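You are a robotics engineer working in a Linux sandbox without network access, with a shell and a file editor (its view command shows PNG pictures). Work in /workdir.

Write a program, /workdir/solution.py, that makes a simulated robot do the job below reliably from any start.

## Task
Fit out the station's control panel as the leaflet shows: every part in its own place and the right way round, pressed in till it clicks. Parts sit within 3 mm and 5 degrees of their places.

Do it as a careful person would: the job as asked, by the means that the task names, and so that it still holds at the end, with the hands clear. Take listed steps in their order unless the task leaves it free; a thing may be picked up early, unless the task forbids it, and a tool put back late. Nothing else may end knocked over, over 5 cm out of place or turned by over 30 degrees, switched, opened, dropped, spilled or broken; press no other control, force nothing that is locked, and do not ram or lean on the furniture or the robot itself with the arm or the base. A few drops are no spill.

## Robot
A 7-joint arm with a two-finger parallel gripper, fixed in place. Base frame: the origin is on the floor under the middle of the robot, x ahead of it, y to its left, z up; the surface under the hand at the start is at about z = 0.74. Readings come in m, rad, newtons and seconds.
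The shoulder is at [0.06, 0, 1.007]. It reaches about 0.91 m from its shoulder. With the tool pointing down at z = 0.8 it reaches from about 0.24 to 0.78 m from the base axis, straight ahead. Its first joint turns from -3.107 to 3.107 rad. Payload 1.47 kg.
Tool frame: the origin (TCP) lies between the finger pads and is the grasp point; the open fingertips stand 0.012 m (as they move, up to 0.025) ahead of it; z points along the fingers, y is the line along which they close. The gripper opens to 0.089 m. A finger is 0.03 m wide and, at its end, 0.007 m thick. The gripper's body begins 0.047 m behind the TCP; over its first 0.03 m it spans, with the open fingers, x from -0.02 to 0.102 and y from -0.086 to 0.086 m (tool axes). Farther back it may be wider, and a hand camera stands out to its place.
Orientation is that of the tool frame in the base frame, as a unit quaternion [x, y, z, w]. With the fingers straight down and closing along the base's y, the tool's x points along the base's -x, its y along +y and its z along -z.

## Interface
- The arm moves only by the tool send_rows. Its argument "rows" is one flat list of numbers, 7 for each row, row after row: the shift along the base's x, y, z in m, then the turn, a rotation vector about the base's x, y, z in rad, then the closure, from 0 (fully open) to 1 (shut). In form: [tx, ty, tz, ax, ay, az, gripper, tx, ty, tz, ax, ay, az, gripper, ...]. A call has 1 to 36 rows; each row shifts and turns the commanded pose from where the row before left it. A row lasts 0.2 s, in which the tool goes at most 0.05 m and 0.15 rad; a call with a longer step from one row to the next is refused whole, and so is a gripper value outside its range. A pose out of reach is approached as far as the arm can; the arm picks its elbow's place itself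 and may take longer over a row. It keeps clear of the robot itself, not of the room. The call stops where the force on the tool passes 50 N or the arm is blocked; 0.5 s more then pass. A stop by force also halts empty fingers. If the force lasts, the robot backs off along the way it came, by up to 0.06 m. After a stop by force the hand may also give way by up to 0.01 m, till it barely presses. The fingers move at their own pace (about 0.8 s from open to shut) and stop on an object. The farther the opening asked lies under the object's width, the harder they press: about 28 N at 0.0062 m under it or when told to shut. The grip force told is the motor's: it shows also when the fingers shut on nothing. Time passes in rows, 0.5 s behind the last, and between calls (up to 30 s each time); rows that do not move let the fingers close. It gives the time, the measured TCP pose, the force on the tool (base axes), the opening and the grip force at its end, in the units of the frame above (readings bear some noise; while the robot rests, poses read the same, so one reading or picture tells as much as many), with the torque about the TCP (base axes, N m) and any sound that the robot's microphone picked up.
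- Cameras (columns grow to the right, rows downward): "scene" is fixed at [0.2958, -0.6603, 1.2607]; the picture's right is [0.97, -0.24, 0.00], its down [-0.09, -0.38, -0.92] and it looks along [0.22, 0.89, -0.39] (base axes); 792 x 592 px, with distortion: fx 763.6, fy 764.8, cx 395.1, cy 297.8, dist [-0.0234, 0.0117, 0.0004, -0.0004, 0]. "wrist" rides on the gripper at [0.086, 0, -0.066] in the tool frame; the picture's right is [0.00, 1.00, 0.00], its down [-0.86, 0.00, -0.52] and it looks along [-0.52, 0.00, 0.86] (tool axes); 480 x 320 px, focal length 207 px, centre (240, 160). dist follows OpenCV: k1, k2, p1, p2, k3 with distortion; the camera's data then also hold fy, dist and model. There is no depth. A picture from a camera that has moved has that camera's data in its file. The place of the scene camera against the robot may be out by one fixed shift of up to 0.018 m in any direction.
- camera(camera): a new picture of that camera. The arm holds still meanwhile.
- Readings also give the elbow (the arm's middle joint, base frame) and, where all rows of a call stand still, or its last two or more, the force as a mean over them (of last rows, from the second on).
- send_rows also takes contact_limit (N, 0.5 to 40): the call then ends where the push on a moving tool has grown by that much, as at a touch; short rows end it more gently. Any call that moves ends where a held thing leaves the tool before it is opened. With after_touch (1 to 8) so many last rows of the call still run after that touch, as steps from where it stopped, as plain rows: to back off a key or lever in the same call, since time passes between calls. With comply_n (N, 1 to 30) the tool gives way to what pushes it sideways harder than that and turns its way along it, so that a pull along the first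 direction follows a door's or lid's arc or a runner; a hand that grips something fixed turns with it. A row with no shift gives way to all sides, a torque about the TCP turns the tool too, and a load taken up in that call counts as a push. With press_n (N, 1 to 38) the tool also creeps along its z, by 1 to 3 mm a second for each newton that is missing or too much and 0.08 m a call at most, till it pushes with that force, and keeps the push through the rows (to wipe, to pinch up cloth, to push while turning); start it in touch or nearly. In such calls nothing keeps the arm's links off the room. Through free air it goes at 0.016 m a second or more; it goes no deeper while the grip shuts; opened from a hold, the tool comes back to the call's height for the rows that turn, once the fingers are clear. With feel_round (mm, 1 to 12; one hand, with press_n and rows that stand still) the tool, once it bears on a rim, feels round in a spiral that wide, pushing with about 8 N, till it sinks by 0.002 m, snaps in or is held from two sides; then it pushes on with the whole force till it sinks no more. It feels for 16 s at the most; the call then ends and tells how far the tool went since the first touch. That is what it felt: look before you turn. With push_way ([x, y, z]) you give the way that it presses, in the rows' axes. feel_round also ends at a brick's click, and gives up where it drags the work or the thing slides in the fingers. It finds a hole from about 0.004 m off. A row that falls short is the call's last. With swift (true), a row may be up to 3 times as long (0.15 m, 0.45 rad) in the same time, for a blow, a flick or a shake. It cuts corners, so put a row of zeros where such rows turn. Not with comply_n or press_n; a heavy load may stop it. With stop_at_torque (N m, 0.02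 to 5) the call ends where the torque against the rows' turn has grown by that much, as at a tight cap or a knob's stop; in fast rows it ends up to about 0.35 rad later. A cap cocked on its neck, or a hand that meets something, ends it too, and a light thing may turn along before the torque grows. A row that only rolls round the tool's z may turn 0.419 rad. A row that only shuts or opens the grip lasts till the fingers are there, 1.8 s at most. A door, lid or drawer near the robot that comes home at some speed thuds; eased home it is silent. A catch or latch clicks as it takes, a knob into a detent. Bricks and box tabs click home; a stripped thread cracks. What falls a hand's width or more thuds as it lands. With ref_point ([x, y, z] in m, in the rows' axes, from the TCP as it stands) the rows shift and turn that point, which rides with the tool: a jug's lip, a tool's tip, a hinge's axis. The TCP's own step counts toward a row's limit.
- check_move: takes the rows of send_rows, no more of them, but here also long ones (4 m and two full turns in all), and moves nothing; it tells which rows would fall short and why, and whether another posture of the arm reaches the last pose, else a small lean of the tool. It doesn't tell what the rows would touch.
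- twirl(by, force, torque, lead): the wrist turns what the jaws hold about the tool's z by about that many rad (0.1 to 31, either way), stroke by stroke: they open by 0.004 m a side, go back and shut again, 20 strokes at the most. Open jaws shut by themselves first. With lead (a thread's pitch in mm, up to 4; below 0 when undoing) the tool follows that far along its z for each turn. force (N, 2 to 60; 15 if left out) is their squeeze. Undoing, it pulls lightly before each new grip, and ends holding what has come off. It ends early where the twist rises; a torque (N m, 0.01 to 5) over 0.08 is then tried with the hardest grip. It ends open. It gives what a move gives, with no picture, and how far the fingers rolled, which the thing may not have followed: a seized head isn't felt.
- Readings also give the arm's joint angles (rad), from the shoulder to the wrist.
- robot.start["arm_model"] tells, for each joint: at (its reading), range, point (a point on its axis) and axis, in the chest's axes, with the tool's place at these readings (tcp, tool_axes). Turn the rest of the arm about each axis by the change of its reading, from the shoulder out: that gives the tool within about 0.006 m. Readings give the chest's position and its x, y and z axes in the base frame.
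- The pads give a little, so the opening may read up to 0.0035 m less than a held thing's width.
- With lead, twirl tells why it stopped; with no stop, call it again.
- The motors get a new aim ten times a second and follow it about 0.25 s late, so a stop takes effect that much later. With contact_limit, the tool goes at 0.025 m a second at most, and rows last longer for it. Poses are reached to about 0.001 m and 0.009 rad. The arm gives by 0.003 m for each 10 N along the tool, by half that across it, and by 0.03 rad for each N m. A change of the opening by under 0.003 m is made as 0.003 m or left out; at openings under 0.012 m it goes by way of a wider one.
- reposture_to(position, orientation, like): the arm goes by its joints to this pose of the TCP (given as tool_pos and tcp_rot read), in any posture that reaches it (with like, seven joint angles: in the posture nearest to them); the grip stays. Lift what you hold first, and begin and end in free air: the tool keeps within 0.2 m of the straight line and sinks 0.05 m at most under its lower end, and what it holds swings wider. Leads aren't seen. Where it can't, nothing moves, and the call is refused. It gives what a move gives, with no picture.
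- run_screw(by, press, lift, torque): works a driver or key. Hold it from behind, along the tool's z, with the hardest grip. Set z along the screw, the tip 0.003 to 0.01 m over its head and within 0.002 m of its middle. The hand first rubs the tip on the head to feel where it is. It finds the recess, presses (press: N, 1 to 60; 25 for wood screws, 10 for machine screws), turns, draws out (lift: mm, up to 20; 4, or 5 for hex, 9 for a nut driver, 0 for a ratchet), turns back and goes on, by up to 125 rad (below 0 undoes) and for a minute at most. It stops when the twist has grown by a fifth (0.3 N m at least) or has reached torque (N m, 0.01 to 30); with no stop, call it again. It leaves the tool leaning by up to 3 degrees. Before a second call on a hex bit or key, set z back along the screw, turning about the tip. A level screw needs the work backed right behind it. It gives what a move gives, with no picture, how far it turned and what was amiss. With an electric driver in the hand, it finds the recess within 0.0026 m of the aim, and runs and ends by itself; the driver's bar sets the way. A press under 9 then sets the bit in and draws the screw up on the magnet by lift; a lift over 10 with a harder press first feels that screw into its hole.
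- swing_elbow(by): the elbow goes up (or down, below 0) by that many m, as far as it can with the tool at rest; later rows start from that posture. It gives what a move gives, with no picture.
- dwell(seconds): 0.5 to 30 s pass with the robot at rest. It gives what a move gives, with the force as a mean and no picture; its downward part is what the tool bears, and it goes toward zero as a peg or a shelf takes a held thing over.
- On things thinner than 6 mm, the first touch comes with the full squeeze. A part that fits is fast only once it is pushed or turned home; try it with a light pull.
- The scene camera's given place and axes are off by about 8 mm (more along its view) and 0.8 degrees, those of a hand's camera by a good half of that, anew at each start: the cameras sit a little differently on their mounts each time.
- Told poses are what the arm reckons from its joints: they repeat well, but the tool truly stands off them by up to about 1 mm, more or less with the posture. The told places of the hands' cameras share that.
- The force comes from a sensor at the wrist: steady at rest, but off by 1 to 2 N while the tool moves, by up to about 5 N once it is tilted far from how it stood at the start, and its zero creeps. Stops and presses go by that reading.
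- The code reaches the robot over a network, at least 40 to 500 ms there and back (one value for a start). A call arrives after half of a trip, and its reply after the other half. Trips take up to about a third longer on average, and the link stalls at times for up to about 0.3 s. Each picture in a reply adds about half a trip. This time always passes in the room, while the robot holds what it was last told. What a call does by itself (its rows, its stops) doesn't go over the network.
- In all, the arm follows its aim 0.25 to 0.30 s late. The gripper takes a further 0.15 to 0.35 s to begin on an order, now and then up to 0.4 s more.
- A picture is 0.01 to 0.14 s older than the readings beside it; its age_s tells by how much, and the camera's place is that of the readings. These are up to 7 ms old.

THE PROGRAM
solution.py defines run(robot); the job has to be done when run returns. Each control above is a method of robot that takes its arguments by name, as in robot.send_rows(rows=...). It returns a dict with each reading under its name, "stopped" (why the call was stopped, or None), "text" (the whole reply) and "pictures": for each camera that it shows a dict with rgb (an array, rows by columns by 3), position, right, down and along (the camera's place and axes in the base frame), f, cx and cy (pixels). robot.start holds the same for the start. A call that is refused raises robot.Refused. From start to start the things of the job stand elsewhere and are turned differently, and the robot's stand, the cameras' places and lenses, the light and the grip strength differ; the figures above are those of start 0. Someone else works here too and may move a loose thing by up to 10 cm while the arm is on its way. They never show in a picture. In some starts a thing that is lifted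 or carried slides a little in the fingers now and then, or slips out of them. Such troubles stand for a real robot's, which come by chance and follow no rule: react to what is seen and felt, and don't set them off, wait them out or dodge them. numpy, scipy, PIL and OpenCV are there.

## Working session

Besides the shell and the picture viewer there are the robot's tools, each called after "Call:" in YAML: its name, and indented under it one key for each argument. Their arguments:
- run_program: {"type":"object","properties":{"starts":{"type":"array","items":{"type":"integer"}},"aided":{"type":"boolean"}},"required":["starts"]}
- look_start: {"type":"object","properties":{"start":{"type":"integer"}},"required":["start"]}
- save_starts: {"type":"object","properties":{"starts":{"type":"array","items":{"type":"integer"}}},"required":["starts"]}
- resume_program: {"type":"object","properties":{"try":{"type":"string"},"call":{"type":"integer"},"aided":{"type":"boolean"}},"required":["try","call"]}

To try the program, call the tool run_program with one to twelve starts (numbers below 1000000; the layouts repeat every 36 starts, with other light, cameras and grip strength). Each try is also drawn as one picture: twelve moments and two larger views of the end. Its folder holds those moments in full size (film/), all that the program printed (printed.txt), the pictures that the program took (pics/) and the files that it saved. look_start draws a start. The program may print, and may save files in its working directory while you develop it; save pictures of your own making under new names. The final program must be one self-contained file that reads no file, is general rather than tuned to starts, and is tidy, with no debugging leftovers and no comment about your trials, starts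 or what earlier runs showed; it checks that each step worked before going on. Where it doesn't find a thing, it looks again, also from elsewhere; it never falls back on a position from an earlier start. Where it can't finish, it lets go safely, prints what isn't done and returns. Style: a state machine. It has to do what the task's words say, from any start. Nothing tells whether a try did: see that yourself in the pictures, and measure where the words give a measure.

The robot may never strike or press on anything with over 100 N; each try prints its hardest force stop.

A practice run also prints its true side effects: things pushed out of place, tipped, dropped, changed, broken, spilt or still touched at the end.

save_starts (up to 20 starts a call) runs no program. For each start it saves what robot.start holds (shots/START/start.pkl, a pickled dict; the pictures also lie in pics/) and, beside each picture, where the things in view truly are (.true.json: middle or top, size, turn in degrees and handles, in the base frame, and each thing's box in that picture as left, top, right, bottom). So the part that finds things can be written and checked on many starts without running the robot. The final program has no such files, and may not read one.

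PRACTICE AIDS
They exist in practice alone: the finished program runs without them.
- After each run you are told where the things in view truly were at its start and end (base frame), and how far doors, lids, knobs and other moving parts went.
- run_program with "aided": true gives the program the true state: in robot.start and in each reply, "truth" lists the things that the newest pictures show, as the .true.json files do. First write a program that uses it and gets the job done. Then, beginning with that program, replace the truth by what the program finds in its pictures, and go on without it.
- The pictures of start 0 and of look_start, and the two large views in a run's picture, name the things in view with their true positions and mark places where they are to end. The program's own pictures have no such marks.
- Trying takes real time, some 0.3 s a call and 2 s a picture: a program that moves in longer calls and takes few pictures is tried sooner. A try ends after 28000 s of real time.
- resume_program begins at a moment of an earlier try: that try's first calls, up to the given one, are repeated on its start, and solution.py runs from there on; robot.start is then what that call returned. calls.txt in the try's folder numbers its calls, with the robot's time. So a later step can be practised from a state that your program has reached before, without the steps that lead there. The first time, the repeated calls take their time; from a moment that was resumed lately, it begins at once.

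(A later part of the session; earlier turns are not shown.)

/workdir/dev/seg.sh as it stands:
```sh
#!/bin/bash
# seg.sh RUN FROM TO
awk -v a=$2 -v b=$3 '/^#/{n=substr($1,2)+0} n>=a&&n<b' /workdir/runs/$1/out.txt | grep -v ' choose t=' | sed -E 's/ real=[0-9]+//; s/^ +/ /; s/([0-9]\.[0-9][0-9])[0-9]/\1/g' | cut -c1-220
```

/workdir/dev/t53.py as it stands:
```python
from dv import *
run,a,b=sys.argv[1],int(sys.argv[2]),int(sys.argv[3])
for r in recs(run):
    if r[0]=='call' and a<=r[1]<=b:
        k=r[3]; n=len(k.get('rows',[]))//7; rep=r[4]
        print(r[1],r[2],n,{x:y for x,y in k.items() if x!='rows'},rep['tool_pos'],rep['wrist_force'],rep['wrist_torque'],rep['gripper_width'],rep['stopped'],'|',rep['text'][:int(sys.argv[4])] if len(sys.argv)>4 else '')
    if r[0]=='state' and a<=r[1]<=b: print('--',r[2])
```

```bash
cd /workdir && sh dev/seg.sh 026_start98 115 152 | cut -c1-230 | grep -v ways | head -50; python dev/t53.py 026_start98 126 145 | cut -c1-260; grep -l "was blocked" runs/*/out.txt
```

```text
#115 inspect t=253
 move input module flat [1 0 0] [0 0 1] 2.60
 travel 2 [0 0.00] [1.2 0.44 0.24 2.01 0.72 0.5 1.57]
 refit input module flat [0.00 0.00] [1 0 0] 2.81 0.85
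#117 take t=258
 down [-0.09 0.01 0.48] 0.0074
 width 0.054 0.0506 19.70
#120 set_down t=265
 travel 2 [0 0.00] [1.89 1.07 -0.33 1.18 -0.8 1.24 2.11]
 grip 2.01 [0.16 0.03 -0.32] 1.45 [0.87 0.87 0.71] 
 placed [0.27 0.2 -0.00] True [2.1 1.3 0.8]
#126 inspect t=278
 move input module flat [0 0 1] plug 3.30
 travel 3 [0.01 3.13] [1.9 1.01 -0.33 1.2 -0.81 1.26 2.08]
 FAULT Fault("stopped in row 2: the arm was blocked (arm near the robot's body); the commanded pose is now the measured one")
#127 recover t=280
#129 search t=282
 travel 2 [0.14 1.49] [1.9 1.01 -0.33 1.2 -0.81 1.26 2.08]
 FAULT Fault("stopped in row 1: the arm was blocked (arm near the robot's body); the commanded pose is now the measured one")
#130 recover t=283
#132 search t=285
 travel 2 [0.14 1.49] [1.9 1 -0.33 1.2 -0.81 1.26 2.08]
 FAULT Fault("stopped in row 2: the arm was blocked (arm near the robot's body); the commanded pose is now the measured one")
#133 recover t=286
#135 search t=288
 travel 2 [0.14 1.49] [1.9 1 -0.33 1.2 -0.81 1.26 2.08]
 FAULT Fault("stopped in row 1: the arm was blocked (arm near the robot's body); the commanded pose is now the measured one")
#136 recover t=289
#138 search t=291
 travel 2 [0.14 1.49] [1.9 1 -0.33 1.2 -0.81 1.26 2.08]
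 FAULT Fault("stopped in row 1: the arm was blocked (arm near the robot's body); the commanded pose is now the measured one")
#139 recover t=292
#141 search t=294
 travel 1 [0.00 0.00] [1.1 0.13 0.31 2.12 -0.09 0.4 0.07]
 travel 1 [0.00 0.00] [1.28 0.9 0.45 0.75 -0.35 1.55 -1.13]
 travel 1 [0.00 0.00] [1.32 0.86 0.06 0.76 -0.05 1.52 1.26]
 refit input module flat [0.00 0.00] [0 0 1] 2.39 0.87
#147 inspect t=308
 move input module flat [0 0 1] plug 3.30
 travel 1 [0 0.00] [1.06 0.9 0.55 1.18 -0.46 1.18 -1.52]
 refit input module flat [0 0.00] [0 0 1] 2.74 0.92
#149 take t=314
 down [0.04 -0.16 0.13] 0.00602
 width 0.05 0.0506 22.60
126 send_rows 6 {} [0.1709, 0.6584, 0.8365] [1.9, 0.5, 0.0] [-0.07, 0.13, -0.08] 0.0644 None | 
-- choose
-- inspect
127 send_rows 34 {} [0.171, 0.6586, 0.8369] [1.9, 1.7, 0.1] [-0.16, 0.11, -0.22] 0.0644 stopped in row 2: the arm was blocked (arm near the robot's body); the commanded pose is now the measured one | 
-- recover
128 send_rows 2 {} [0.1709, 0.6584, 0.8364] [2.1, 0.8, -0.3] [-0.1, 0.1, -0.13] 0.0644 None | 
129 send_rows 8 {} [0.1713, 0.6584, 0.8391] [2.2, 1.3, 0.0] [-0.11, 0.13, -0.18] 0.0644 stopped in row 2: the arm was blocked (arm near the robot's body); the commanded pose is now the measured one | 
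-- search
130 send_rows 17 {} [0.1714, 0.6583, 0.8389] [2.2, 0.4, 1.2] [-0.05, 0.27, -0.06] 0.0839 stopped in row 1: the arm was blocked (arm near the robot's body); the commanded pose is now the measured one | 
-- recover
131 send_rows 2 {} [0.1712, 0.6584, 0.8381] [2.1, 0.9, -0.1] [-0.1, 0.13, -0.13] 0.0889 None | 
132 send_rows 8 {} [0.1713, 0.6583, 0.8408] [2.1, 1.2, 0.7] [-0.1, 0.2, -0.15] 0.0889 stopped in row 2: the arm was blocked (arm near the robot's body); the commanded pose is now the measured one | 
-- search
133 send_rows 17 {} [0.1716, 0.6585, 0.8413] [2.4, 0.7, 0.8] [-0.08, 0.22, -0.09] 0.0889 stopped in row 2: the arm was blocked (arm near the robot's body); the commanded pose is now the measured one | 
-- recover
134 send_rows 2 {} [0.1714, 0.6581, 0.8399] [2.2, 0.8, 0.0] [-0.09, 0.15, -0.12] 0.0889 None | 
135 send_rows 8 {} [0.1714, 0.6583, 0.8406] [2.2, 1.7, 0.4] [-0.14, 0.16, -0.22] 0.0889 stopped in row 2: the arm was blocked (arm near the robot's body); the commanded pose is now the measured one | 
-- search
136 send_rows 17 {} [0.1712, 0.6581, 0.8403] [2.1, 1.0, 0.0] [-0.11, 0.14, -0.15] 0.0889 stopped in row 1: the arm was blocked (arm near the robot's body); the commanded pose is now the measured one | 
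-- recover
137 send_rows 2 {} [0.1712, 0.6581, 0.8403] [2.1, 0.9, 0.0] [-0.1, 0.14, -0.13] 0.0889 None | 
138 send_rows 8 {} [0.1714, 0.6582, 0.8409] [2.5, 0.9, 0.2] [-0.1, 0.18, -0.14] 0.0889 stopped in row 2: the arm was blocked (arm near the robot's body); the commanded pose is now the measured one | 
-- search
139 send_rows 17 {} [0.1715, 0.6581, 0.8409] [2.1, 0.6, 0.6] [-0.09, 0.19, -0.08] 0.0889 stopped in row 1: the arm was blocked (arm near the robot's body); the commanded pose is now the measured one | 
-- recover
140 send_rows 2 {} [0.1713, 0.6581, 0.8406] [2.4, 0.6, 0.0] [-0.07, 0.17, -0.09] 0.0889 None | 
141 send_rows 8 {} [0.1717, 0.6581, 0.845] [1.9, 1.4, 0.2] [-0.14, 0.1, -0.19] 0.0889 stopped in row 2: the arm was blocked (arm near the robot's body); the commanded pose is now the measured one | 
-- search
142 send_rows 16 {} [0.1585, 0.5812, 0.9576] [1.1, 0.0, -0.5] [0.03, 0.12, 0.07] 0.0889 None | 
144 send_rows 14 {} [0.1373, 0.674, 0.9689] [0.6, 0.1, 0.1] [-0.02, 0.09, -0.01] 0.0889 None | 
runs/016_start40/out.txt
runs/016_start41/out.txt
runs/026_start98/out.txt
```

```bash
cd /workdir && ls && wc -l src/* && cat dev/build.py
```

```text
dev
pics
runs
shots
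solution.py
src
start0
tools_a.py
v
   70 src/a_head.py
  201 src/b_shapes.py
  263 src/c_vision.py
  239 src/d_find.py
  169 src/e_arm.py
  118 src/f_room.py
  291 src/g_scene.py
  234 src/h_plan.py
  410 src/i_job.py
 1995 total
"""build.py dev [stop] | resume RUN CALL [STATE] [stop] | final"""
import sys,glob,re,pickle,base64
src=''.join(open(f).read() for f in sorted(glob.glob('/workdir/src/*.py')))
def records(run):
    f=open(f"/workdir/runs/{run}/log.pkl",'rb')
    while True:
        try: yield pickle.load(f)
        except Exception: return
if __name__=='__main__':
    mode=sys.argv[1]
    if mode=='final':
        src=re.sub(r'(?m)^ *(note|mark)\(.*\n','',src).replace(' as trouble:',':')
    else:
        first,res,stop=0,None,0
        if mode=='resume':
            R=list(records(sys.argv[2])); first=int(sys.argv[3])
            st=[r for r in R if r[0]=='state' and r[1]==first and (len(sys.argv)<5 or sys.argv[4] in('-',r[2]))][0]
            res=base64.b64encode(pickle.dumps(dict(st[3],state=st[2],start=R[0][2]))).decode()
            if len(sys.argv)>5: stop=int(sys.argv[5])
        elif len(sys.argv)>2: stop=int(sys.argv[2])
        import os; drops={int(a[:-1]):a[-1] for a in os.environ.get('DROPS','').split()}
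        src+=f'\n_DROPS={drops}; _CHANCE={os.environ.get("CHANCE",1)}; _SEED={os.environ.get("SEED",0)}; _FIRST={first}; _STOP={stop}; _RESUME={res!r}\n'+open('/workdir/dev/wrap.py').read()
    compile(src,'s','exec'); open('/workdir/solution.py','w').write(src)
```

```bash
cd /workdir && cat src/e_arm.py
```

```text
# ---------------------------------------------------------------- the arm

EASY_LOW = np.array([-2.1, -1.9, 0, 0.25, -2.0, 0.35, -2.65])
EASY_HIGH = np.array([1.72, 1.9, 0, 3.0, 2.0, 2.8, 2.65])
FULL_OPENING = 0.0888
NOMINAL_MOUNT = pose(turn(-EY * 0.544) @ turn(UP * np.pi / 2), (0.086, 0, -0.066))


class Arm:
    """Kinematics for many poses at once, kept to easy postures: elbow up, wrist unflipped."""

    def __init__(self, start):
        model, chest = start['arm_model'], np.array(start['chest axes']).T
        self.rest = np.array(model['at'])
        self.axes = unit(np.array(model['axis']) @ chest.T)
        self.points = np.array(model['point']) @ chest.T + start['chest position']
        self.tool = pose(Rotation.from_matrix(chest @ np.array(model['tool_axes']).T).as_matrix(),
                         chest @ model['tcp'] + start['chest position'])
        self.shoulder = self.points[0]
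        self.skew = np.cross(np.eye(3), self.axes[:, None])

    def forward(self, postures):
        """Tool poses, and a point on each joint's axis and its direction."""
        n = len(postures)
        R, t = np.tile(np.eye(3), (n, 1, 1)), np.zeros((n, 3))
        points, axes = np.empty((n, 7, 3)), np.empty((n, 7, 3))
        for i, K in enumerate(self.skew):
            angle = (postures[:, i] - self.rest[i])[:, None, None]
            points[:, i], axes[:, i] = R @ self.points[i] + t, R @ self.axes[i]
            R = R @ (np.eye(3) + np.sin(angle) * K + (1 - np.cos(angle)) * K @ K)
            t = points[:, i] - R @ self.points[i]
        frames = np.tile(np.eye(4), (n, 1, 1))
        frames[:, :3, :3], frames[:, :3, 3] = R, t
        return frames @ self.tool, points, axes

    def solve(self, tools):
        """Postures for tool poses, and whether each one reaches its pose."""
        tools = np.asarray(tools)
        wrist = tools[:, :3, 3] - 0.25 * tools[:, :3, 2] - self.shoulder
        q = np.tile([0, 0.2, 0, 1.5, 0, 1.3, 0], (len(tools), 1))
        q[:, 0] = np.arctan2(wrist[:, 1], wrist[:, 0])
        spin = np.arctan2(tools[:, 1, 0] + tools[:, 0, 1], tools[:, 0, 0] - tools[:, 1, 1])
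        q[:, 6] = wrap(q[:, 0] - spin)
        for _ in range(14):
            now, points, axes = self.forward(q)
            twist = Rotation.from_matrix(tools[:, :3, :3] @ now[:, :3, :3].transpose(0, 2, 1)).as_rotvec()
            error = np.c_[tools[:, :3, 3] - now[:, :3, 3], 0.3 * twist]
            J = np.concatenate([np.cross(axes, now[:, None, :3, 3] - points), 0.3 * axes], 2)
            J[:, 2] = 0
            step = np.linalg.solve(J @ J.transpose(0, 2, 1) + 1e-4 * np.eye(7), J @ error[..., None])[..., 0]
            q = np.clip(q + step / np.maximum(1, 2 * np.abs(step).max(1))[:, None], EASY_LOW, EASY_HIGH)
        return q, np.linalg.norm(error, axis=1) < 0.3 * MM


def strain(postures):
    """A cost that grows as a posture nears the bounds of the easy ones."""
    room = np.minimum(postures - EASY_LOW, EASY_HIGH - postures)[:, 3:]
    return np.sum(np.maximum(1 - room / [0.4, 0.9, 0.5, 0.7], 0) ** 2, 1)


def pointing_down(yaw, lean=0.0):
    """Tool axes with x at this heading; a lean above zero raises the camera's side."""
    return turn(UP * yaw) @ np.diag([1.0, -1, -1]) @ turn(EY * lean)


def viewing(target, distance, yaw, lean):
    """The tool pose from which the wrist camera has the target a little above its picture's middle."""
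    R = pointing_down(yaw, lean)
    return pose(R, target - R @ carry(NOMINAL_MOUNT, distance * unit(np.array([0, -0.15, 1]))))


class Fault(Exception):
    """A move did not end where it should."""


class Hand:
    """Moves the tool and takes pictures.  aim is the commanded pose, averaged from the scattering readings."""

    def __init__(self, robot):
        self.robot, self.reply = robot, robot.start
        self.closure = 0.0
        self.mount = NOMINAL_MOUNT.copy()
        self.aim, self.readings, self.clicked = self.tool, 1, False

    @property
    def tool(self):
        return pose(Rotation.from_quat(self.reply['tcp_rot']).as_matrix(), self.reply['tool_pos'])

    @property
    def opening(self):
        return self.reply['gripper_width']

    @property
    def posture(self):
        return np.array(self.reply['joint angles'])

    def send(self, steps, **options):
        rows = [float(v) for step in steps for v in (*step, self.closure)]
        self.reply = self.robot.send_rows(rows=rows, **options)
        heard = str(self.reply.get('heard'))
        self.clicked = (self.clicked or 'snap' in heard or 'click' in heard) and 'pop' not in heard
        for step in steps:
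            self.aim = pose(turn(step[3:]) @ self.aim[:3, :3], self.aim[:3, 3] + step[:3])
        if self.reply['stopped'] or 'press_n' in options or gap_between(self.aim, self.tool)[0] > 3 * MM:
            self.aim, self.readings = self.tool, 0
        elif np.any(steps):
            self.readings = min(self.readings + 1, 8)
            self.aim = blend(self.aim, self.tool, 1 / self.readings)
        return self.reply

    def rest(self, rows=1, **options):
        return self.send([np.zeros(6)] * rows, **options)

    def set_opening(self, opening):
        """Takes effect with the next rows."""
        self.closure = float(np.clip(1 - opening / FULL_OPENING, 0, 1))

    def follow(self, legs, **options):
        """Go through the legs, each a list of poses and the longest row in m.  Tells why it stopped, if it did."""
        steps, at = [], self.aim
        for poses, stride in legs:
            for T in paced([at] + list(poses), stride):
                steps.append(np.r_[T[:3, 3] - at[:3, 3], turn_of(T[:3, :3] @ at[:3, :3].T)])
                at = T
        steps += [np.zeros(6)] * 2
        for first in range(0, len(steps), 36):
            if self.send(steps[first:first + 36], **options)['stopped']:
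                break
        return self.reply['stopped']

    def straight(self, goal, stride, **options):
        return self.follow([([goal], stride)], **options)

    def reposture(self, T, posture):
        try:
            self.reply = self.robot.reposture_to(position=T[:3, 3].tolist(), like=posture.tolist(),
                                                 orientation=Rotation.from_matrix(T[:3, :3]).as_quat().tolist())
        except self.robot.Refused:
            return False
        self.aim, self.readings = self.tool, 0
        return not self.reply['stopped'] and not self.rest(2)['stopped']

    def lift_elbow(self):
        """The elbow strays sideways as the arm works; the plans count on it being up."""
        for _ in range(5):
            if abs(self.posture[2]) > 0.5:
                self.reply = self.robot.swing_elbow(by=0.3)

    def picture(self):
        return View(self.robot.camera(camera='wrist')['pictures']['wrist'], self.tool, self.opening, self.mount)


def blend(A, B, s):
    return pose(turn(s * turn_of(B[:3, :3] @ A[:3, :3].T)) @ A[:3, :3], A[:3, 3] + s * (B[:3, 3] - A[:3, 3]))


def paced(poses, stride):
    """The ends of the rows along a chain of poses, easing in and out."""
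    sizes = [max(d / stride, a / min(0.14, 6 * stride)) for d, a in map(gap_between, poses, poses[1:])]
    along = np.r_[0, np.cumsum(sizes)]
    weights = np.ones(1)
    while weights.sum() < along[-1]:
        k = np.arange(len(weights) + 1)
        weights = np.minimum(1, 0.45 * (1 + np.minimum(k, k[::-1])))
    places = np.interp(np.cumsum(weights) / weights.sum() * along[-1], along, np.arange(len(poses)))
    whole = np.minimum(places.astype(int), len(poses) - 2)
    return [blend(poses[i], poses[i + 1], s - i) for i, s in zip(whole, places)]
```

```bash
cd /workdir && cat src/i_job.py
```

```text
# ---------------------------------------------------------------- the job

# Where to look, in the panel's frame: x, y, and for close looks the hand's turn and leans.
SURVEY = ((-0.4, -0.1), (-0.3, 0.08), (-0.17, -0.13), (0, 0.06), (0.17, -0.13), (0.3, 0.08), (0.43, -0.1))
FARTHER = ((0.5, 0.15), (0.2, 0.2), (-0.2, 0.2), (-0.5, 0.15), (0, -0.16))
CLOSE_LOOKS = ((0.06, -0.02, -1.6, (0, 0.2)), (-0.05, -0.02, -1.6, (0.45, 0.2, 0)), (0, -0.02, 0, (0, 0.2)),
               (0.05, -0.02, 1.6, (0.45, 0.2, 0)), (-0.06, -0.02, 1.6, (0, 0.2)))
MOST_SETBACKS, MOST_TROUBLES = 18, 80
ALL_SIDES = (EX, EY, UP, -UP)
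ON_PANEL = (0.002, 0.002, 0.0002, 0.0005, 0.0005, 0.003)
TRIAL_SHIFTS = (0, -1.1 * MM, 1.1 * MM)


class Job:
    """The state machine.  Each state does one step, checks it, and returns the next state."""

    def __init__(self, robot):
        self.hand, self.arm = Hand(robot), Arm(robot.start)
        self.scene = Scene(self.arm.shoulder)
        self.planner = Planner(self.arm, self.scene)
        self.bearings = [0.3, -0.3, 0.9, 0.0, -0.9, 0.6]
        self.views, self.troubles, self.snagged = [], 0, False
        self.move = self.held = self.seat = self.trouble_spot = None

    def run(self, state):
        while state:
            mark(self, state)
            try:
                state = state()
            except (Fault, self.hand.robot.Refused) as trouble:
                note('FAULT', repr(trouble))
                state = self.recover

    # ---- moving and looking

    def travel(self, goal):
        hand, fixed = self.hand, self.scene.obstacles()
        boxes, legs = hand_solids(hand.opening, FULL_OPENING * (1 - hand.closure)), None
        hand.lift_elbow()
        if self.held is not None:
            boxes = np.vstack([boxes, placed(self.move.part.solid, self.held)])
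            legs = low_route(self.arm, hand.aim, goal, boxes, fixed)
            note('NO LOW ROUTE') if legs is None else None
        legs = legs or high_route(self.arm, hand.aim, goal, boxes, fixed)
        if legs is None:
            raise Fault('no clear way')
        stopped = hand.follow(legs)
        distance, angle = gap_between(hand.tool, goal)
        note('travel', len(legs), (distance, angle), hand.posture.round(2))
        if stopped or distance > 0.008 or angle > 0.06:
            raise Fault(stopped or 'fell short')

    def rise(self, by):
        if self.hand.straight(shifted(self.hand.aim, UP * by), 0.03):
            raise Fault(self.hand.reply['stopped'])

    def look(self):
        return self.scene.prepare(self.hand.picture())

    def look_at(self, target, distance, swing=0.0, leans=(0.5, 0.35, 0.2, 0, -0.2)):
        """A list with one view of the target, or with none if the arm can't get to one."""
        tools = [viewing(target, distance, heading(target - self.arm.shoulder) + swing, lean) for lean in leans]
        postures, reached = self.arm.solve(tools)
        reached &= clearance(with_arm(self.arm, postures, hand_solids(FULL_OPENING)), self.scene.obstacles()) > 0.015
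        if not reached.any():
            return []
        self.hand.set_opening(FULL_OPENING)
        self.travel(tools[np.argmax(reached)])
        return [self.look()]

    def on_panel(self, x, y):
        return carry(self.scene.panel, np.array([x, y, 0.0]))

    # ---- holding

    def centred(self, held):
        """How a part sits once the fingers have pushed it to their middle and square to them."""
        shape = self.move.part.shape
        face = held[:3, np.argmax(np.abs(held[1, :3]))]
        held = spun(shape, held, np.cross(face, EY) * np.sign(face[1]))
        return shifted(held, -EY * carry(held, shape.middle)[1])

    def is_holding(self):
        width = self.move.grasp.width
        return max(width - 5 * MM, MM) < self.hand.opening < width + 3.5 * MM

    def can_plug(self):
        """Whether the part, as it sits in the fingers, can be brought straight into its seat."""
        part, grasp, _ = self.move
        return abs(self.held[2, 2]) > np.cos(0.1) and self.planner.works(part, grasp, self.scene.seat_of(part))

    def check_grip(self, view):
        """Allow for a slide of the part in the fingers, and tell whether there was one."""
        held = find_slide(view, self.move.part.shape, self.held)
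        if held is not None:
            self.held = held
            self.move = self.move._replace(grasp=self.move.grasp._replace(tool=inverse(held)))
        return held is not None

    def let_go(self):
        """Open the fingers and rise clear of the part."""
        part, hand = self.move.part, self.hand
        part.pose, part.lie, self.held = hand.tool @ self.held, 'flat', None
        hand.set_opening(self.move.grasp.opening)
        hand.rest()
        self.rise(HOVER)

    # ---- states

    def find_panel(self):
        if not self.bearings:
            return self.finish
        hand, scene, bearing = self.hand, self.scene, self.bearings.pop(0)
        hand.mount[:], scene.leaflet = NOMINAL_MOUNT, None
        self.rise(max(BENCH_Z + 0.36 - hand.tool[2, 3], MM))
        goal = viewing(scene.shoulder + 0.5 * turn(UP * bearing) @ EX, 0.46, bearing, 0.35)
        posture = self.arm.solve([goal])[0][0]
        if not hand.reposture(goal, posture):
            for between in np.linspace(hand.posture, posture, 4)[1:]:
                T = self.arm.forward(between[None])[0][0]
                hand.reposture(shifted(T, UP * max(goal[2, 3] - T[2, 3], 0)), between)
        self.views = [hand.picture()]
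        T, score = match_panel(self.views[0], scene.panel_shape)
        note('panel', T[:3, 3], score)
        if score < 0.48:
            return self.find_panel
        scene.panel = T
        return self.survey

    def survey(self):
        scene = self.scene
        for x, y in SURVEY:
            self.views += self.look_at(self.on_panel(x, y), 0.28)
        scene.panel, share = fit_mount(self.views, scene.panel_shape, scene.panel, self.hand.mount, (8, 6, 5, 4, 3, 3))
        note('survey', share)
        return self.find_leaflet if share > 0.4 else self.find_panel

    def find_leaflet(self):
        """Find the leaflet, to keep clear of it; failing that, the whole bench behind the panel is avoided."""
        scene = self.scene
        scene.leaflet = match_leaflet([scene.prepare(view) for view in self.views], scene.panel)
        for x in 0, -0.25, 0.25:
            if scene.leaflet is None:
                self.views += self.look_at(self.on_panel(x, 0.25), 0.4, 0.0, (0.9, 0.7, 0.5))
                scene.leaflet = match_leaflet(self.views, scene.panel)
        return self.calibrate

    def calibrate(self):
        """Measure the panel and the camera's mount together, from close by and from several sides."""
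        scene, wide = self.scene, list(self.views)
        for x, y, swing, leans in CLOSE_LOOKS:
            self.views += self.look_at(self.on_panel(x, y), 0.21, swing, leans)
        scene.panel, share = fit_mount(self.views[1:], scene.panel_shape, scene.panel, self.hand.mount,
                                       (6, 4, 3, 2, 2, 1.5))
        note('calibrate', share, scene.panel[:3, 3])
        if share < 0.55:
            return self.find_panel
        scene.map_bench([scene.prepare(view) for view in wide])
        return self.find_parts

    def find_parts(self):
        """Find the loose parts in the pictures so far, and look farther afield while any is missing."""
        scene = self.scene
        views, self.views = [scene.prepare(view) for view in self.views], []
        scene.locate(views, (EX,))
        for x, y in FARTHER:
            if scene.lost:
                views += self.look_at(self.on_panel(x, y), 0.28)
                scene.locate(views, (EX,))
        return self.choose

    def choose(self):
        scene = self.scene
        for part in scene.loose:
            if part.setbacks > MOST_SETBACKS or (part.host and part.host.given_up):
                part.give_up()
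        if not scene.loose or self.troubles > MOST_TROUBLES:
            return self.finish
        part = scene.loose[0]
        if part.pose is None or any(other.last_seen is not None for other in scene.lost):
            return self.search
        self.move = self.planner.next_move(part)
        part.setbacks += 0.3 if self.move else 3
        if self.move is None:
            self.trouble_spot = part.middle
            return self.search
        return self.inspect

    def inspect(self):
        scene, (part, grasp, _), believed = self.scene, self.move, self.move.part.pose
        cramped = not self.planner.works(part, grasp, believed, MM)
        note('move', part.name, part.lie, upper_side(part.pose), 'plug' if self.move.place is None else upper_side(self.move.place), grasp.hold)
        self.hand.set_opening(grasp.opening)
        self.travel(withdrawn(part.pose @ grasp.tool, HOVER))
        views = [self.look()]
        scene.review(views, part)
        if not scene.refit(views, part) or any(other.last_seen is not None for other in scene.lost):
            return self.choose
        distance, angle = gap_between(believed, part.pose)
        if distance > 0.005 or angle > 0.15 or not (cramped or self.planner.works(part, grasp, part.pose)):
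            return self.choose
        return self.take

    def take(self):
        (part, grasp, _), hand = self.move, self.hand
        goal = part.pose @ grasp.tool
        hand.follow([([withdrawn(goal, 0.045), goal], 0.005)], contact_limit=6)
        note('down', 1000 * (hand.tool[:3, 3] - goal[:3, 3]), gap_between(hand.tool, goal)[1])
        if gap_between(hand.tool, goal)[0] > 3 * MM:
            raise Fault('a finger met something')
        if grasp.dip:
            hand.straight(withdrawn(goal, -grasp.dip), 0.6 * MM, contact_limit=2.5)
            note('dip', 1000 * (hand.tool[:3, 3] - goal[:3, 3]), hand.reply['stopped'], hand.reply['wrist_force'])
        hand.set_opening(grasp.width - 8 * MM)
        hand.rest()
        note('width', hand.opening, grasp.width, hand.reply['grasp_force'])
        if not self.is_holding():
            hand.set_opening(max(grasp.opening, hand.opening + 6 * MM))
            hand.rest()
            raise Fault('the fingers did not close on the part')
        self.held, self.snagged = self.centred(inverse(hand.tool) @ part.pose), False
        part.pose = part.last_seen = part.former_pose = None
        self.rise(LIFT)
        return self.align if self.move.place is None else self.set_down

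    def set_down(self):
        """Lower the part till it touches.  One that has snagged before may hang lower than it seems to."""
        (part, _, place), hand = self.move, self.hand
        self.travel(shifted(place @ inverse(self.held), UP * (2 * LIFT if self.snagged else LIFT)))
        if self.check_grip(self.look()) and not self.planner.works(part, self.move.grasp, place):
            return self.put_away
        goal = place @ inverse(self.held)
        above = shifted(goal, UP * max(hand.aim[2, 3] - goal[2, 3] - 0.005, 3 * MM))
        if not hand.follow([([above, shifted(goal, UP * 3 * MM)], 0.005)], contact_limit=6):
            hand.straight(shifted(goal, -UP * 2 * MM), MM, contact_limit=3)
        note('placed', 1000 * (hand.tool[:3, 3] - goal[:3, 3]), bool(hand.reply['stopped']), hand.reply['wrist_force'])
        early = hand.tool[2, 3] - goal[2, 3] > 6 * MM
        if (early and not self.snagged) or not self.is_holding():
            raise Fault('the part did not reach the bench')
        self.let_go()
        part.pose = shifted(place, -UP * (lowest(placed(part.solid, place)) - BENCH_Z))
        if early:
            part.lose()
        return self.choose

    def put_away(self):
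        """Find a new place on the bench for the held part, to take it afresh from there."""
        part, grasp, _ = self.move
        part.setbacks += 0.5
        place = self.planner.any_place(part, grasp, self.hand.tool[:3, 3])
        if place is None or part.setbacks > 2 * MOST_SETBACKS:
            return self.lay_down
        self.move = Move(part, grasp, place)
        return self.set_down

    def lay_down(self):
        """As a last resort, lower the held part where it is till it touches, and let go of it."""
        part, hand = self.move.part, self.hand
        height = lowest(placed(part.solid, hand.tool @ self.held)) - BENCH_Z
        hand.straight(shifted(hand.aim, -UP * (height + MM)), 0.004, contact_limit=4)
        self.let_go()
        part.lose()
        return self.choose

    def align(self):
        """Bring the held part just over its seat, measuring both in the same picture."""
        part, hand, scene = self.move.part, self.hand, self.scene
        self.seat, assembly = scene.seat_of(part), scene.assembly(part)
        self.travel(shifted(self.seat, UP * (scene.height_round(part) + 0.012)) @ inverse(self.held))
        for _ in range(4):
            view = self.look()
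            self.check_grip(view)
            if not self.can_plug():
                self.rise(0.02)
                return self.put_away
            panel, share = fit_edges([view], assembly, scene.panel, ON_PANEL, (3, 2, 1.5),
                                     [(part.shape, view.tool @ self.held)])
            if share > 0.4:
                self.seat = blend(scene.seat_of(part), scene.seat_of(part, panel), 0.6)
            off = inverse(self.seat) @ hand.tool @ self.held
            note('seat', 1000 * (self.seat[:3, 3] - scene.seat_of(part)[:3, 3]), share, 'off', 1000 * off[:3, 3], np.degrees(turn_of(off[:3, :3])))
            if off[2, 3] < part.depth + 6 * MM and np.linalg.norm(off[:2, 3]) < 1.5 * MM:
                break
            goal = shifted(self.seat, UP * (part.depth + 3.5 * MM)) @ inverse(self.held)
            above = shifted(goal, UP * max(hand.aim[2, 3] - goal[2, 3] - 0.005, 0))
            if hand.follow([([above, goal], 0.005)], contact_limit=6):
                raise Fault('the part met something over its seat')
        return self.plug

    def plug(self):
        """Lower the part into its socket and press ever harder till it clicks, unless it stands on the rim."""
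        part, hand = self.move.part, self.hand
        goal = self.seat @ pose(None, EX * TRIAL_SHIFTS[part.misses % 3]) @ inverse(self.held)
        hand.clicked, heights = False, [np.inf]
        hand.follow([([shifted(goal, UP * (part.depth + 1.5 * MM)), shifted(goal, -UP * MM)], 0.002)], contact_limit=4)
        note('touch', 1000 * (inverse(self.seat) @ hand.tool @ self.held)[:3, 3], hand.clicked)
        for force in 10, 18, 27, 36:
            if hand.clicked or not self.is_holding():
                break
            hand.rest(5, press_n=force, comply_n=4)
            note('press', force, 1000 * (inverse(self.seat) @ hand.tool @ self.held)[:3, 3], np.degrees(turn_of((inverse(self.seat) @ hand.tool @ self.held)[:3, :3])), hand.reply['wrist_force'], hand.clicked)
            heights.append(hand.tool[2, 3] - goal[2, 3])
            if heights[-1] > max(heights[-2] - 0.5 * MM, 2.5 * MM):
                break
        if not self.is_holding():
            raise Fault('the part has left the fingers')
        for force in force / 2, 4:
            hand.rest(3, press_n=force, comply_n=3)
        note('eased', 1000 * (inverse(self.seat) @ hand.tool @ self.held)[:3, 3], np.degrees(turn_of((inverse(self.seat) @ hand.tool @ self.held)[:3, :3])), hand.reply['wrist_force'])
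        return self.release if hand.clicked else self.try_pull

    def try_pull(self):
        """No click was heard: a part that resists a light pull at its full depth is fast all the same."""
        part, hand = self.move.part, self.hand
        deep = (hand.tool @ self.held)[2, 3] - self.seat[2, 3] < 1.5 * MM
        resists = hand.straight(shifted(hand.aim, UP * (part.depth + 0.006)), 0.002, contact_limit=9)
        note('pull', deep, resists)
        if resists and deep and self.is_holding():
            return self.release
        part.setbacks, part.misses = part.setbacks + 0.7, part.misses + 1
        self.rise(self.scene.height_round(part))
        again = part.misses % 2 or part is self.scene.card
        return self.align if again and part.setbacks < MOST_SETBACKS else self.put_away

    def release(self):
        part, scene = self.move.part, self.scene
        self.let_go()
        view = self.look()
        scene.expect([view], part)
        match = judge([view], part.shape, self.seat)[0]
        note('verify', match)
        if match < 0:
            part.lose()
        else:
            part.pose, part.fitted = scene.seat_of(part), True
        return self.choose

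    def search(self):
        """Look round where something went wrong, then over the whole bench while parts are missing."""
        scene = self.scene
        wanted = [part for part in scene.lost if part.last_seen is not None or part is scene.loose[0]]
        spots = [part.last_seen for part in wanted if part.last_seen is not None] + [self.trouble_spot]
        spot = next((spot for spot in spots if spot is not None), scene.panel[:3, 3]) * (1, 1, 0) + UP * BENCH_Z
        views = self.look_at(spot, 0.32) + [view for swing in (1.3, -1.3)
                                            for view in self.look_at(spot, 0.32, swing, (0, 0.2, -0.2, 0.4))]
        scene.review(views)
        for part in scene.loose:
            if part.pose is not None and np.linalg.norm(part.middle - spot) < 0.12 and showing(views, part.middle, 3):
                scene.refit(showing(views, part.middle, 3), part)
        scene.locate(views, ALL_SIDES, spot)
        targets = [self.on_panel(x, y) for x, y in SURVEY + FARTHER]
        for target in sorted(targets, key=lambda target: np.linalg.norm(target - spot)):
            if not any(part.last_seen is not None or part in wanted for part in scene.lost):
                break
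            new = self.look_at(target, 0.28)
            scene.review(new)
            views += new
            scene.locate(views, ALL_SIDES, target)
        for part in scene.lost:
            part.setbacks += 4 * (part in wanted or part.last_seen is not None)
            part.last_seen = None
        self.trouble_spot = None
        fallen = scene.card in wanted and scene.card.pose is not None and scene.card.lie != 'stowed'
        return self.read_card if fallen else self.choose

    def read_card(self):
        """Look at a fallen card's faces, to tell its top end by the print."""
        card = self.scene.card
        facing = heading(card.pose[:3, 1]) - heading(card.middle - self.arm.shoulder)
        views = [view for swing in (facing, facing + np.pi)
                 for view in self.look_at(card.middle, 0.2, swing, (-0.35, -0.15, 0.1))]
        if views:
            self.scene.refit(views, card)
        return self.choose

    def recover(self):
        """After a fault: back off upward, and see whether and how the part is still held."""
        hand = self.hand
        self.troubles += 1
        if self.troubles > MOST_TROUBLES:
            return self.finish if self.held is None else self.lay_down
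        hand.rest(2)
        self.trouble_spot = hand.tool[:3, 3]
        if self.move:
            self.move.part.setbacks += 0.7
        if self.held is not None and not self.is_holding():
            self.move.part.last_seen, self.held = self.trouble_spot, None
        elif self.held is not None and self.move.place is not None:
            self.scene.shunned.append(self.move.place[:3, 3])
        hand.straight(shifted(hand.aim, UP * np.clip(BENCH_Z + 0.2 - hand.aim[2, 3], MM, 0.08)), 0.02)
        if self.held is None:
            return self.find_panel if self.scene.bench is None else self.search
        self.check_grip(self.look())
        again, self.snagged = self.move.place is None and not self.snagged and self.can_plug(), True
        return self.align if again else self.put_away

    def finish(self):
        """Tell what is undone, and take the hand clear."""
        hand = self.hand
        undone = [part.name for part in self.scene.parts if not part.fitted]
        print('Not fitted: ' + ', '.join(undone) if undone else 'The panel is fitted out.')
        hand.straight(shifted(hand.aim, UP * np.clip(BENCH_Z + 0.25 - hand.aim[2, 3], MM, 0.15)), 0.03)
        return None


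def run(robot):
    job = Job(robot)
    job.run(job.find_panel)
```

```bash
cd /workdir && cat src/f_room.py; python dev/t53.py 026_start98 120 160
```

```text
# ---------------------------------------------------------------- room to move
# A solid is an oriented box, held as five rows: its three axes, its centre and its half sizes.

AMPLE = 0.02
LYING_HEIGHT = 0.04
LIFTS = np.arange(0, 0.25, 0.01)


def solids(lo, hi):
    lo, hi = np.atleast_2d(lo), np.atleast_2d(hi)
    return np.concatenate([np.tile(np.eye(3), (len(lo), 1, 1)), (lo + hi)[:, None] / 2, (hi - lo)[:, None] / 2], 1)


def placed(boxes, T):
    """The solids at one pose, or at each of several."""
    out = np.tile(boxes, T.shape[:-2] + (1, 1, 1))
    out[..., :4, :] = boxes[:, :4] @ np.swapaxes(T[..., None, :3, :3], -1, -2)
    out[..., 3, :] += T[..., None, :3, 3]
    return out


def extent(boxes):
    """Half sizes along the base's axes."""
    return np.sum(np.abs(boxes[..., :3, :]) * boxes[..., 4, :, None], -2)


def lowest(boxes):
    return (boxes[..., 3, 2] - extent(boxes)[..., 2]).min(-1)


def clearance(moving, fixed):
    """For each set of moving solids, the least gap to the fixed ones, counted up to AMPLE."""
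    near, reach, span = True, extent(moving), extent(fixed)
    for k in range(3):
        near = near & (np.abs(moving[:, :, 3, k, None] - fixed[:, 3, k]) < reach[..., k, None] + span[:, k] + AMPLE)
    which, i, j = np.nonzero(near)
    a, b = moving[which, i], fixed[j]
    crossed = unit(np.cross(a[:, :3, None], b[:, None, :3]).reshape(-1, 9, 3))
    lines = np.concatenate([a[:, :3], b[:, :3], crossed], 1).transpose(0, 2, 1)
    gaps = np.abs((a[:, 3:4] - b[:, 3:4]) @ lines) - sum(c[:, 4:] @ np.abs(c[:, :3] @ lines) for c in (a, b))
    out = np.full(len(moving), AMPLE)
    np.minimum.at(out, which, np.where(np.abs(lines).sum(1) > 0.5, gaps[:, 0], -1).max(1))
    return out


def hand_solids(*openings):
    """The hand with its fingers at each of the openings; the housing has a margin round it."""
    boxes = sum(map(finger_boxes, openings), grown(body_boxes(), 3))
    return solids(*(np.array([b[k] for b in boxes]) * MM for k in (0, 1)))


def with_arm(arm, postures, boxes):
    """The hand's solids at each posture, together with cubes round the wrist and forearm."""
    tools, points, _ = arm.forward(postures)
    cubes = placed(solids(*np.multiply.outer([-1, 1], np.outer([0.06, 0.055, 0.045, 0.045], np.ones(3)))), tools)
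    elbow, wrist = points[:, 3], points[:, 4]
    cubes[:, :, 3] = np.stack([tools[:, :3, 3] - 0.24 * tools[:, :3, 2], wrist,
                               (2 * wrist + elbow) / 3, (wrist + 2 * elbow) / 3], 1)
    return np.concatenate([placed(boxes, tools), cubes], 1)


def cheapest_way(costs):
    """One column for each row of a table, moving by one column at most, with the least sum; or None."""
    totals = [costs[0]]
    for row in costs[1:]:
        totals.append(row + np.minimum(totals[-1], ndimage.minimum_filter1d(totals[-1], 3) + 0.005))
    way = [np.argmin(totals[-1])]
    for total in totals[-2::-1]:
        change = np.abs(np.arange(len(total)) - way[-1])
        way.append(np.argmin(np.where(change > 1, np.inf, total + 0.005 * change)))
    return way[::-1] if np.isfinite(totals[-1].min()) else None


def low_route(arm, start, goal, boxes, fixed):
    """Legs that carry a thing straight and low over whatever lies in its way, or None."""
    first, last = arm.solve([start, goal])[0]
    count = 3 + int(max(np.abs(last - first).max() / 0.05, gap_between(start, goal)[0] / 0.012))
    sweep = arm.forward(np.linspace(first, last, count))[0]
    line, heights = np.linspace(start[:3, 3], goal[:3, 3], count), min(start[2, 3], goal[2, 3]) + LIFTS
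    for straightness in 1, 0.75, 0.5:
        tools = np.repeat(shifted(sweep, straightness * (line - sweep[:, :3, 3]))[:, None], len(heights), 1)
        tools[..., 2, 3] = heights
        postures, reached = arm.solve(tools.reshape(-1, 4, 4))
        swept = with_arm(arm, postures, boxes)
        gaps = np.minimum(clearance(swept, fixed), lowest(swept) - BENCH_Z - 0.006)
        danger = np.where(reached & (gaps > 0.004), 30 * np.maximum(0.75 * AMPLE - gaps, 0), np.inf).reshape(count, -1)
        costs = ndimage.maximum_filter1d(danger, 5, axis=0) + LIFTS
        costs[0, heights < start[2, 3] - 0.005] = costs[-1, heights < goal[2, 3] - 0.005] = np.inf
        way = cheapest_way(costs)
        if way:
            chain = list(tools[np.arange(count), way])
            return [(chain[:1], 0.035)] * bool(way[0]) + [(chain[1:], 0.035), ([goal], 0.035)]
    return None


def high_route(arm, start, goal, boxes, fixed):
    """Legs from one tool pose to another that sweep over the bench at a height that keeps clear, or None."""
    ends = np.array([start, goal])
    first, last = arm.solve(ends)[0]
    for level, radius in ((0, 1), (0.13, 1), (0.17, 1), (0.21, 1), (0.27, 1), (0.27, 0.5), (0.36, 1), (0.36, 0.42)):
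        raised = ends.copy()
        raised[:, 2, 3] = np.maximum(ends[:, 2, 3], BENCH_Z + level)
        out = raised[:, :2, 3] - arm.shoulder[:2]
        raised[:, :2, 3] -= unit(out) * np.maximum(np.linalg.norm(out, axis=1, keepdims=True) - radius, 0)
        corners = [first, *arm.solve(raised)[0], last]
        legs = [np.linspace(a, b, 2 + int(np.abs(b - a).max() / 0.04))
                for a, b in zip(corners, corners[1:]) if np.abs(b - a).max() > 1e-3] or [np.array([first, last])]
        swept = with_arm(arm, np.vstack(legs), boxes)
        gaps = np.minimum(clearance(swept, fixed), lowest(swept) - BENCH_Z - LYING_HEIGHT)
        from_ends = np.arange(len(gaps)) * 0.002
        needed = np.minimum(0.75 * AMPLE, np.minimum(gaps[0] + from_ends, gaps[-1] + from_ends[::-1]) - 2.5 * MM)
        if np.all(gaps >= needed):
            legs = [list(arm.forward(leg[1:])[0]) for leg in legs]
            legs[-1][-1] = goal
            return [(leg, 0.047) for leg in legs]
    return None
120 send_rows 3 {} [0.0916, 0.5864, 0.7955] [0.9, -0.5, -0.7] [0.08, 0.12, 0.02] 0.0504 None | 
-- set_down
121 send_rows 19 {} [0.1707, 0.658, 0.8066] [2.1, 0.8, -0.5] [-0.09, 0.15, -0.12] 0.0504 None | 
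123 send_rows 8 {'contact_limit': 6} [0.1706, 0.6579, 0.7845] [2.2, 0.8, 0.0] [-0.09, 0.21, -0.12] 0.0504 None | 
124 send_rows 9 {'contact_limit': 3} [0.1708, 0.6583, 0.7818] [2.1, 1.3, 0.8] [-0.06, 0.13, -0.14] 0.0504 stopped in row 8: the force on the tool changed by as much as was asked; the commanded pose now lies on the row's line, as far along as the tool got | 
125 send_rows 1 {} [0.1708, 0.6582, 0.7817] [2.0, 0.9, 0.2] [-0.11, 0.16, -0.15] 0.0644 None | 
126 send_rows 6 {} [0.1709, 0.6584, 0.8365] [1.9, 0.5, 0.0] [-0.07, 0.13, -0.08] 0.0644 None | 
-- choose
-- inspect
127 send_rows 34 {} [0.171, 0.6586, 0.8369] [1.9, 1.7, 0.1] [-0.16, 0.11, -0.22] 0.0644 stopped in row 2: the arm was blocked (arm near the robot's body); the commanded pose is now the measured one | 
-- recover
128 send_rows 2 {} [0.1709, 0.6584, 0.8364] [2.1, 0.8, -0.3] [-0.1, 0.1, -0.13] 0.0644 None | 
129 send_rows 8 {} [0.1713, 0.6584, 0.8391] [2.2, 1.3, 0.0] [-0.11, 0.13, -0.18] 0.0644 stopped in row 2: the arm was blocked (arm near the robot's body); the commanded pose is now the measured one | 
-- search
130 send_rows 17 {} [0.1714, 0.6583, 0.8389] [2.2, 0.4, 1.2] [-0.05, 0.27, -0.06] 0.0839 stopped in row 1: the arm was blocked (arm near the robot's body); the commanded pose is now the measured one | 
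-- recover
131 send_rows 2 {} [0.1712, 0.6584, 0.8381] [2.1, 0.9, -0.1] [-0.1, 0.13, -0.13] 0.0889 None | 
132 send_rows 8 {} [0.1713, 0.6583, 0.8408] [2.1, 1.2, 0.7] [-0.1, 0.2, -0.15] 0.0889 stopped in row 2: the arm was blocked (arm near the robot's body); the commanded pose is now the measured one | 
-- search
133 send_rows 17 {} [0.1716, 0.6585, 0.8413] [2.4, 0.7, 0.8] [-0.08, 0.22, -0.09] 0.0889 stopped in row 2: the arm was blocked (arm near the robot's body); the commanded pose is now the measured one | 
-- recover
134 send_rows 2 {} [0.1714, 0.6581, 0.8399] [2.2, 0.8, 0.0] [-0.09, 0.15, -0.12] 0.0889 None | 
135 send_rows 8 {} [0.1714, 0.6583, 0.8406] [2.2, 1.7, 0.4] [-0.14, 0.16, -0.22] 0.0889 stopped in row 2: the arm was blocked (arm near the robot's body); the commanded pose is now the measured one | 
-- search
136 send_rows 17 {} [0.1712, 0.6581, 0.8403] [2.1, 1.0, 0.0] [-0.11, 0.14, -0.15] 0.0889 stopped in row 1: the arm was blocked (arm near the robot's body); the commanded pose is now the measured one | 
-- recover
137 send_rows 2 {} [0.1712, 0.6581, 0.8403] [2.1, 0.9, 0.0] [-0.1, 0.14, -0.13] 0.0889 None | 
138 send_rows 8 {} [0.1714, 0.6582, 0.8409] [2.5, 0.9, 0.2] [-0.1, 0.18, -0.14] 0.0889 stopped in row 2: the arm was blocked (arm near the robot's body); the commanded pose is now the measured one | 
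-- search
139 send_rows 17 {} [0.1715, 0.6581, 0.8409] [2.1, 0.6, 0.6] [-0.09, 0.19, -0.08] 0.0889 stopped in row 1: the arm was blocked (arm near the robot's body); the commanded pose is now the measured one | 
-- recover
140 send_rows 2 {} [0.1713, 0.6581, 0.8406] [2.4, 0.6, 0.0] [-0.07, 0.17, -0.09] 0.0889 None | 
141 send_rows 8 {} [0.1717, 0.6581, 0.845] [1.9, 1.4, 0.2] [-0.14, 0.1, -0.19] 0.0889 stopped in row 2: the arm was blocked (arm near the robot's body); the commanded pose is now the measured one | 
-- search
142 send_rows 16 {} [0.1585, 0.5812, 0.9576] [1.1, 0.0, -0.5] [0.03, 0.12, 0.07] 0.0889 None | 
144 send_rows 14 {} [0.1373, 0.674, 0.9689] [0.6, 0.1, 0.1] [-0.02, 0.09, -0.01] 0.0889 None | 
146 send_rows 22 {} [0.2083, 0.6629, 0.9695] [0.6, 0.1, 0.0] [-0.03, 0.08, -0.01] 0.0889 None | 
-- choose
-- inspect
148 send_rows 25 {} [0.1782, 0.658, 0.8416] [0.6, 0.1, 0.1] [-0.02, 0.07, 0.0] 0.0641 None | 
-- take
150 send_rows 15 {'contact_limit': 6} [0.1786, 0.6579, 0.7869] [0.5, 0.0, 0.0] [-0.01, 0.06, -0.01] 0.0641 None | 
151 send_rows 1 {} [0.1786, 0.658, 0.7871] [0.6, -0.2, 0.0] [0.01, 0.08, 0.0] 0.05 None | 
152 send_rows 3 {} [0.1786, 0.6584, 0.8118] [0.4, 0.2, -0.6] [-0.03, 0.06, -0.01] 0.05 None | 
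-- align
153 swing_elbow 0 {'by': 0.3} [0.1785, 0.6583, 0.8116] [0.4, 0.1, -0.6] [-0.02, 0.06, 0.0] 0.05 None | 
154 send_rows 33 {} [0.5325, 0.4542, 0.8914] [0.4, 0.1, -0.6] [-0.02, 0.04, 0.0] 0.05 None | 
156 send_rows 17 {'contact_limit': 6} [0.532, 0.4542, 0.8243] [0.4, 0.1, -0.3] [-0.03, 0.05, -0.01] 0.05 None | 
-- plug
158 send_rows 10 {'contact_limit': 4} [0.5324, 0.4535, 0.8185] [0.7, 0.0, -0.3] [-0.03, 0.0, 0.0] 0.05 stopped in row 6: the force on the tool changed by as much as was asked; the commanded pose now lies on the row's line, as far along as the tool got | 
159 send_rows 5 {'press_n': 10, 'comply_n': 4} [0.5324, 0.4535, 0.8175] [-1.9, -3.4, 8.0] [-0.07, 0.16, 0.04] 0.05 None | 
160 send_rows 5 {'press_n': 18, 'comply_n': 4} [0.5321, 0.4533, 0.8125] [-2.0, -3.5, 12.2] [-0.09, 0.24, 0.05] 0.05 None | 
```

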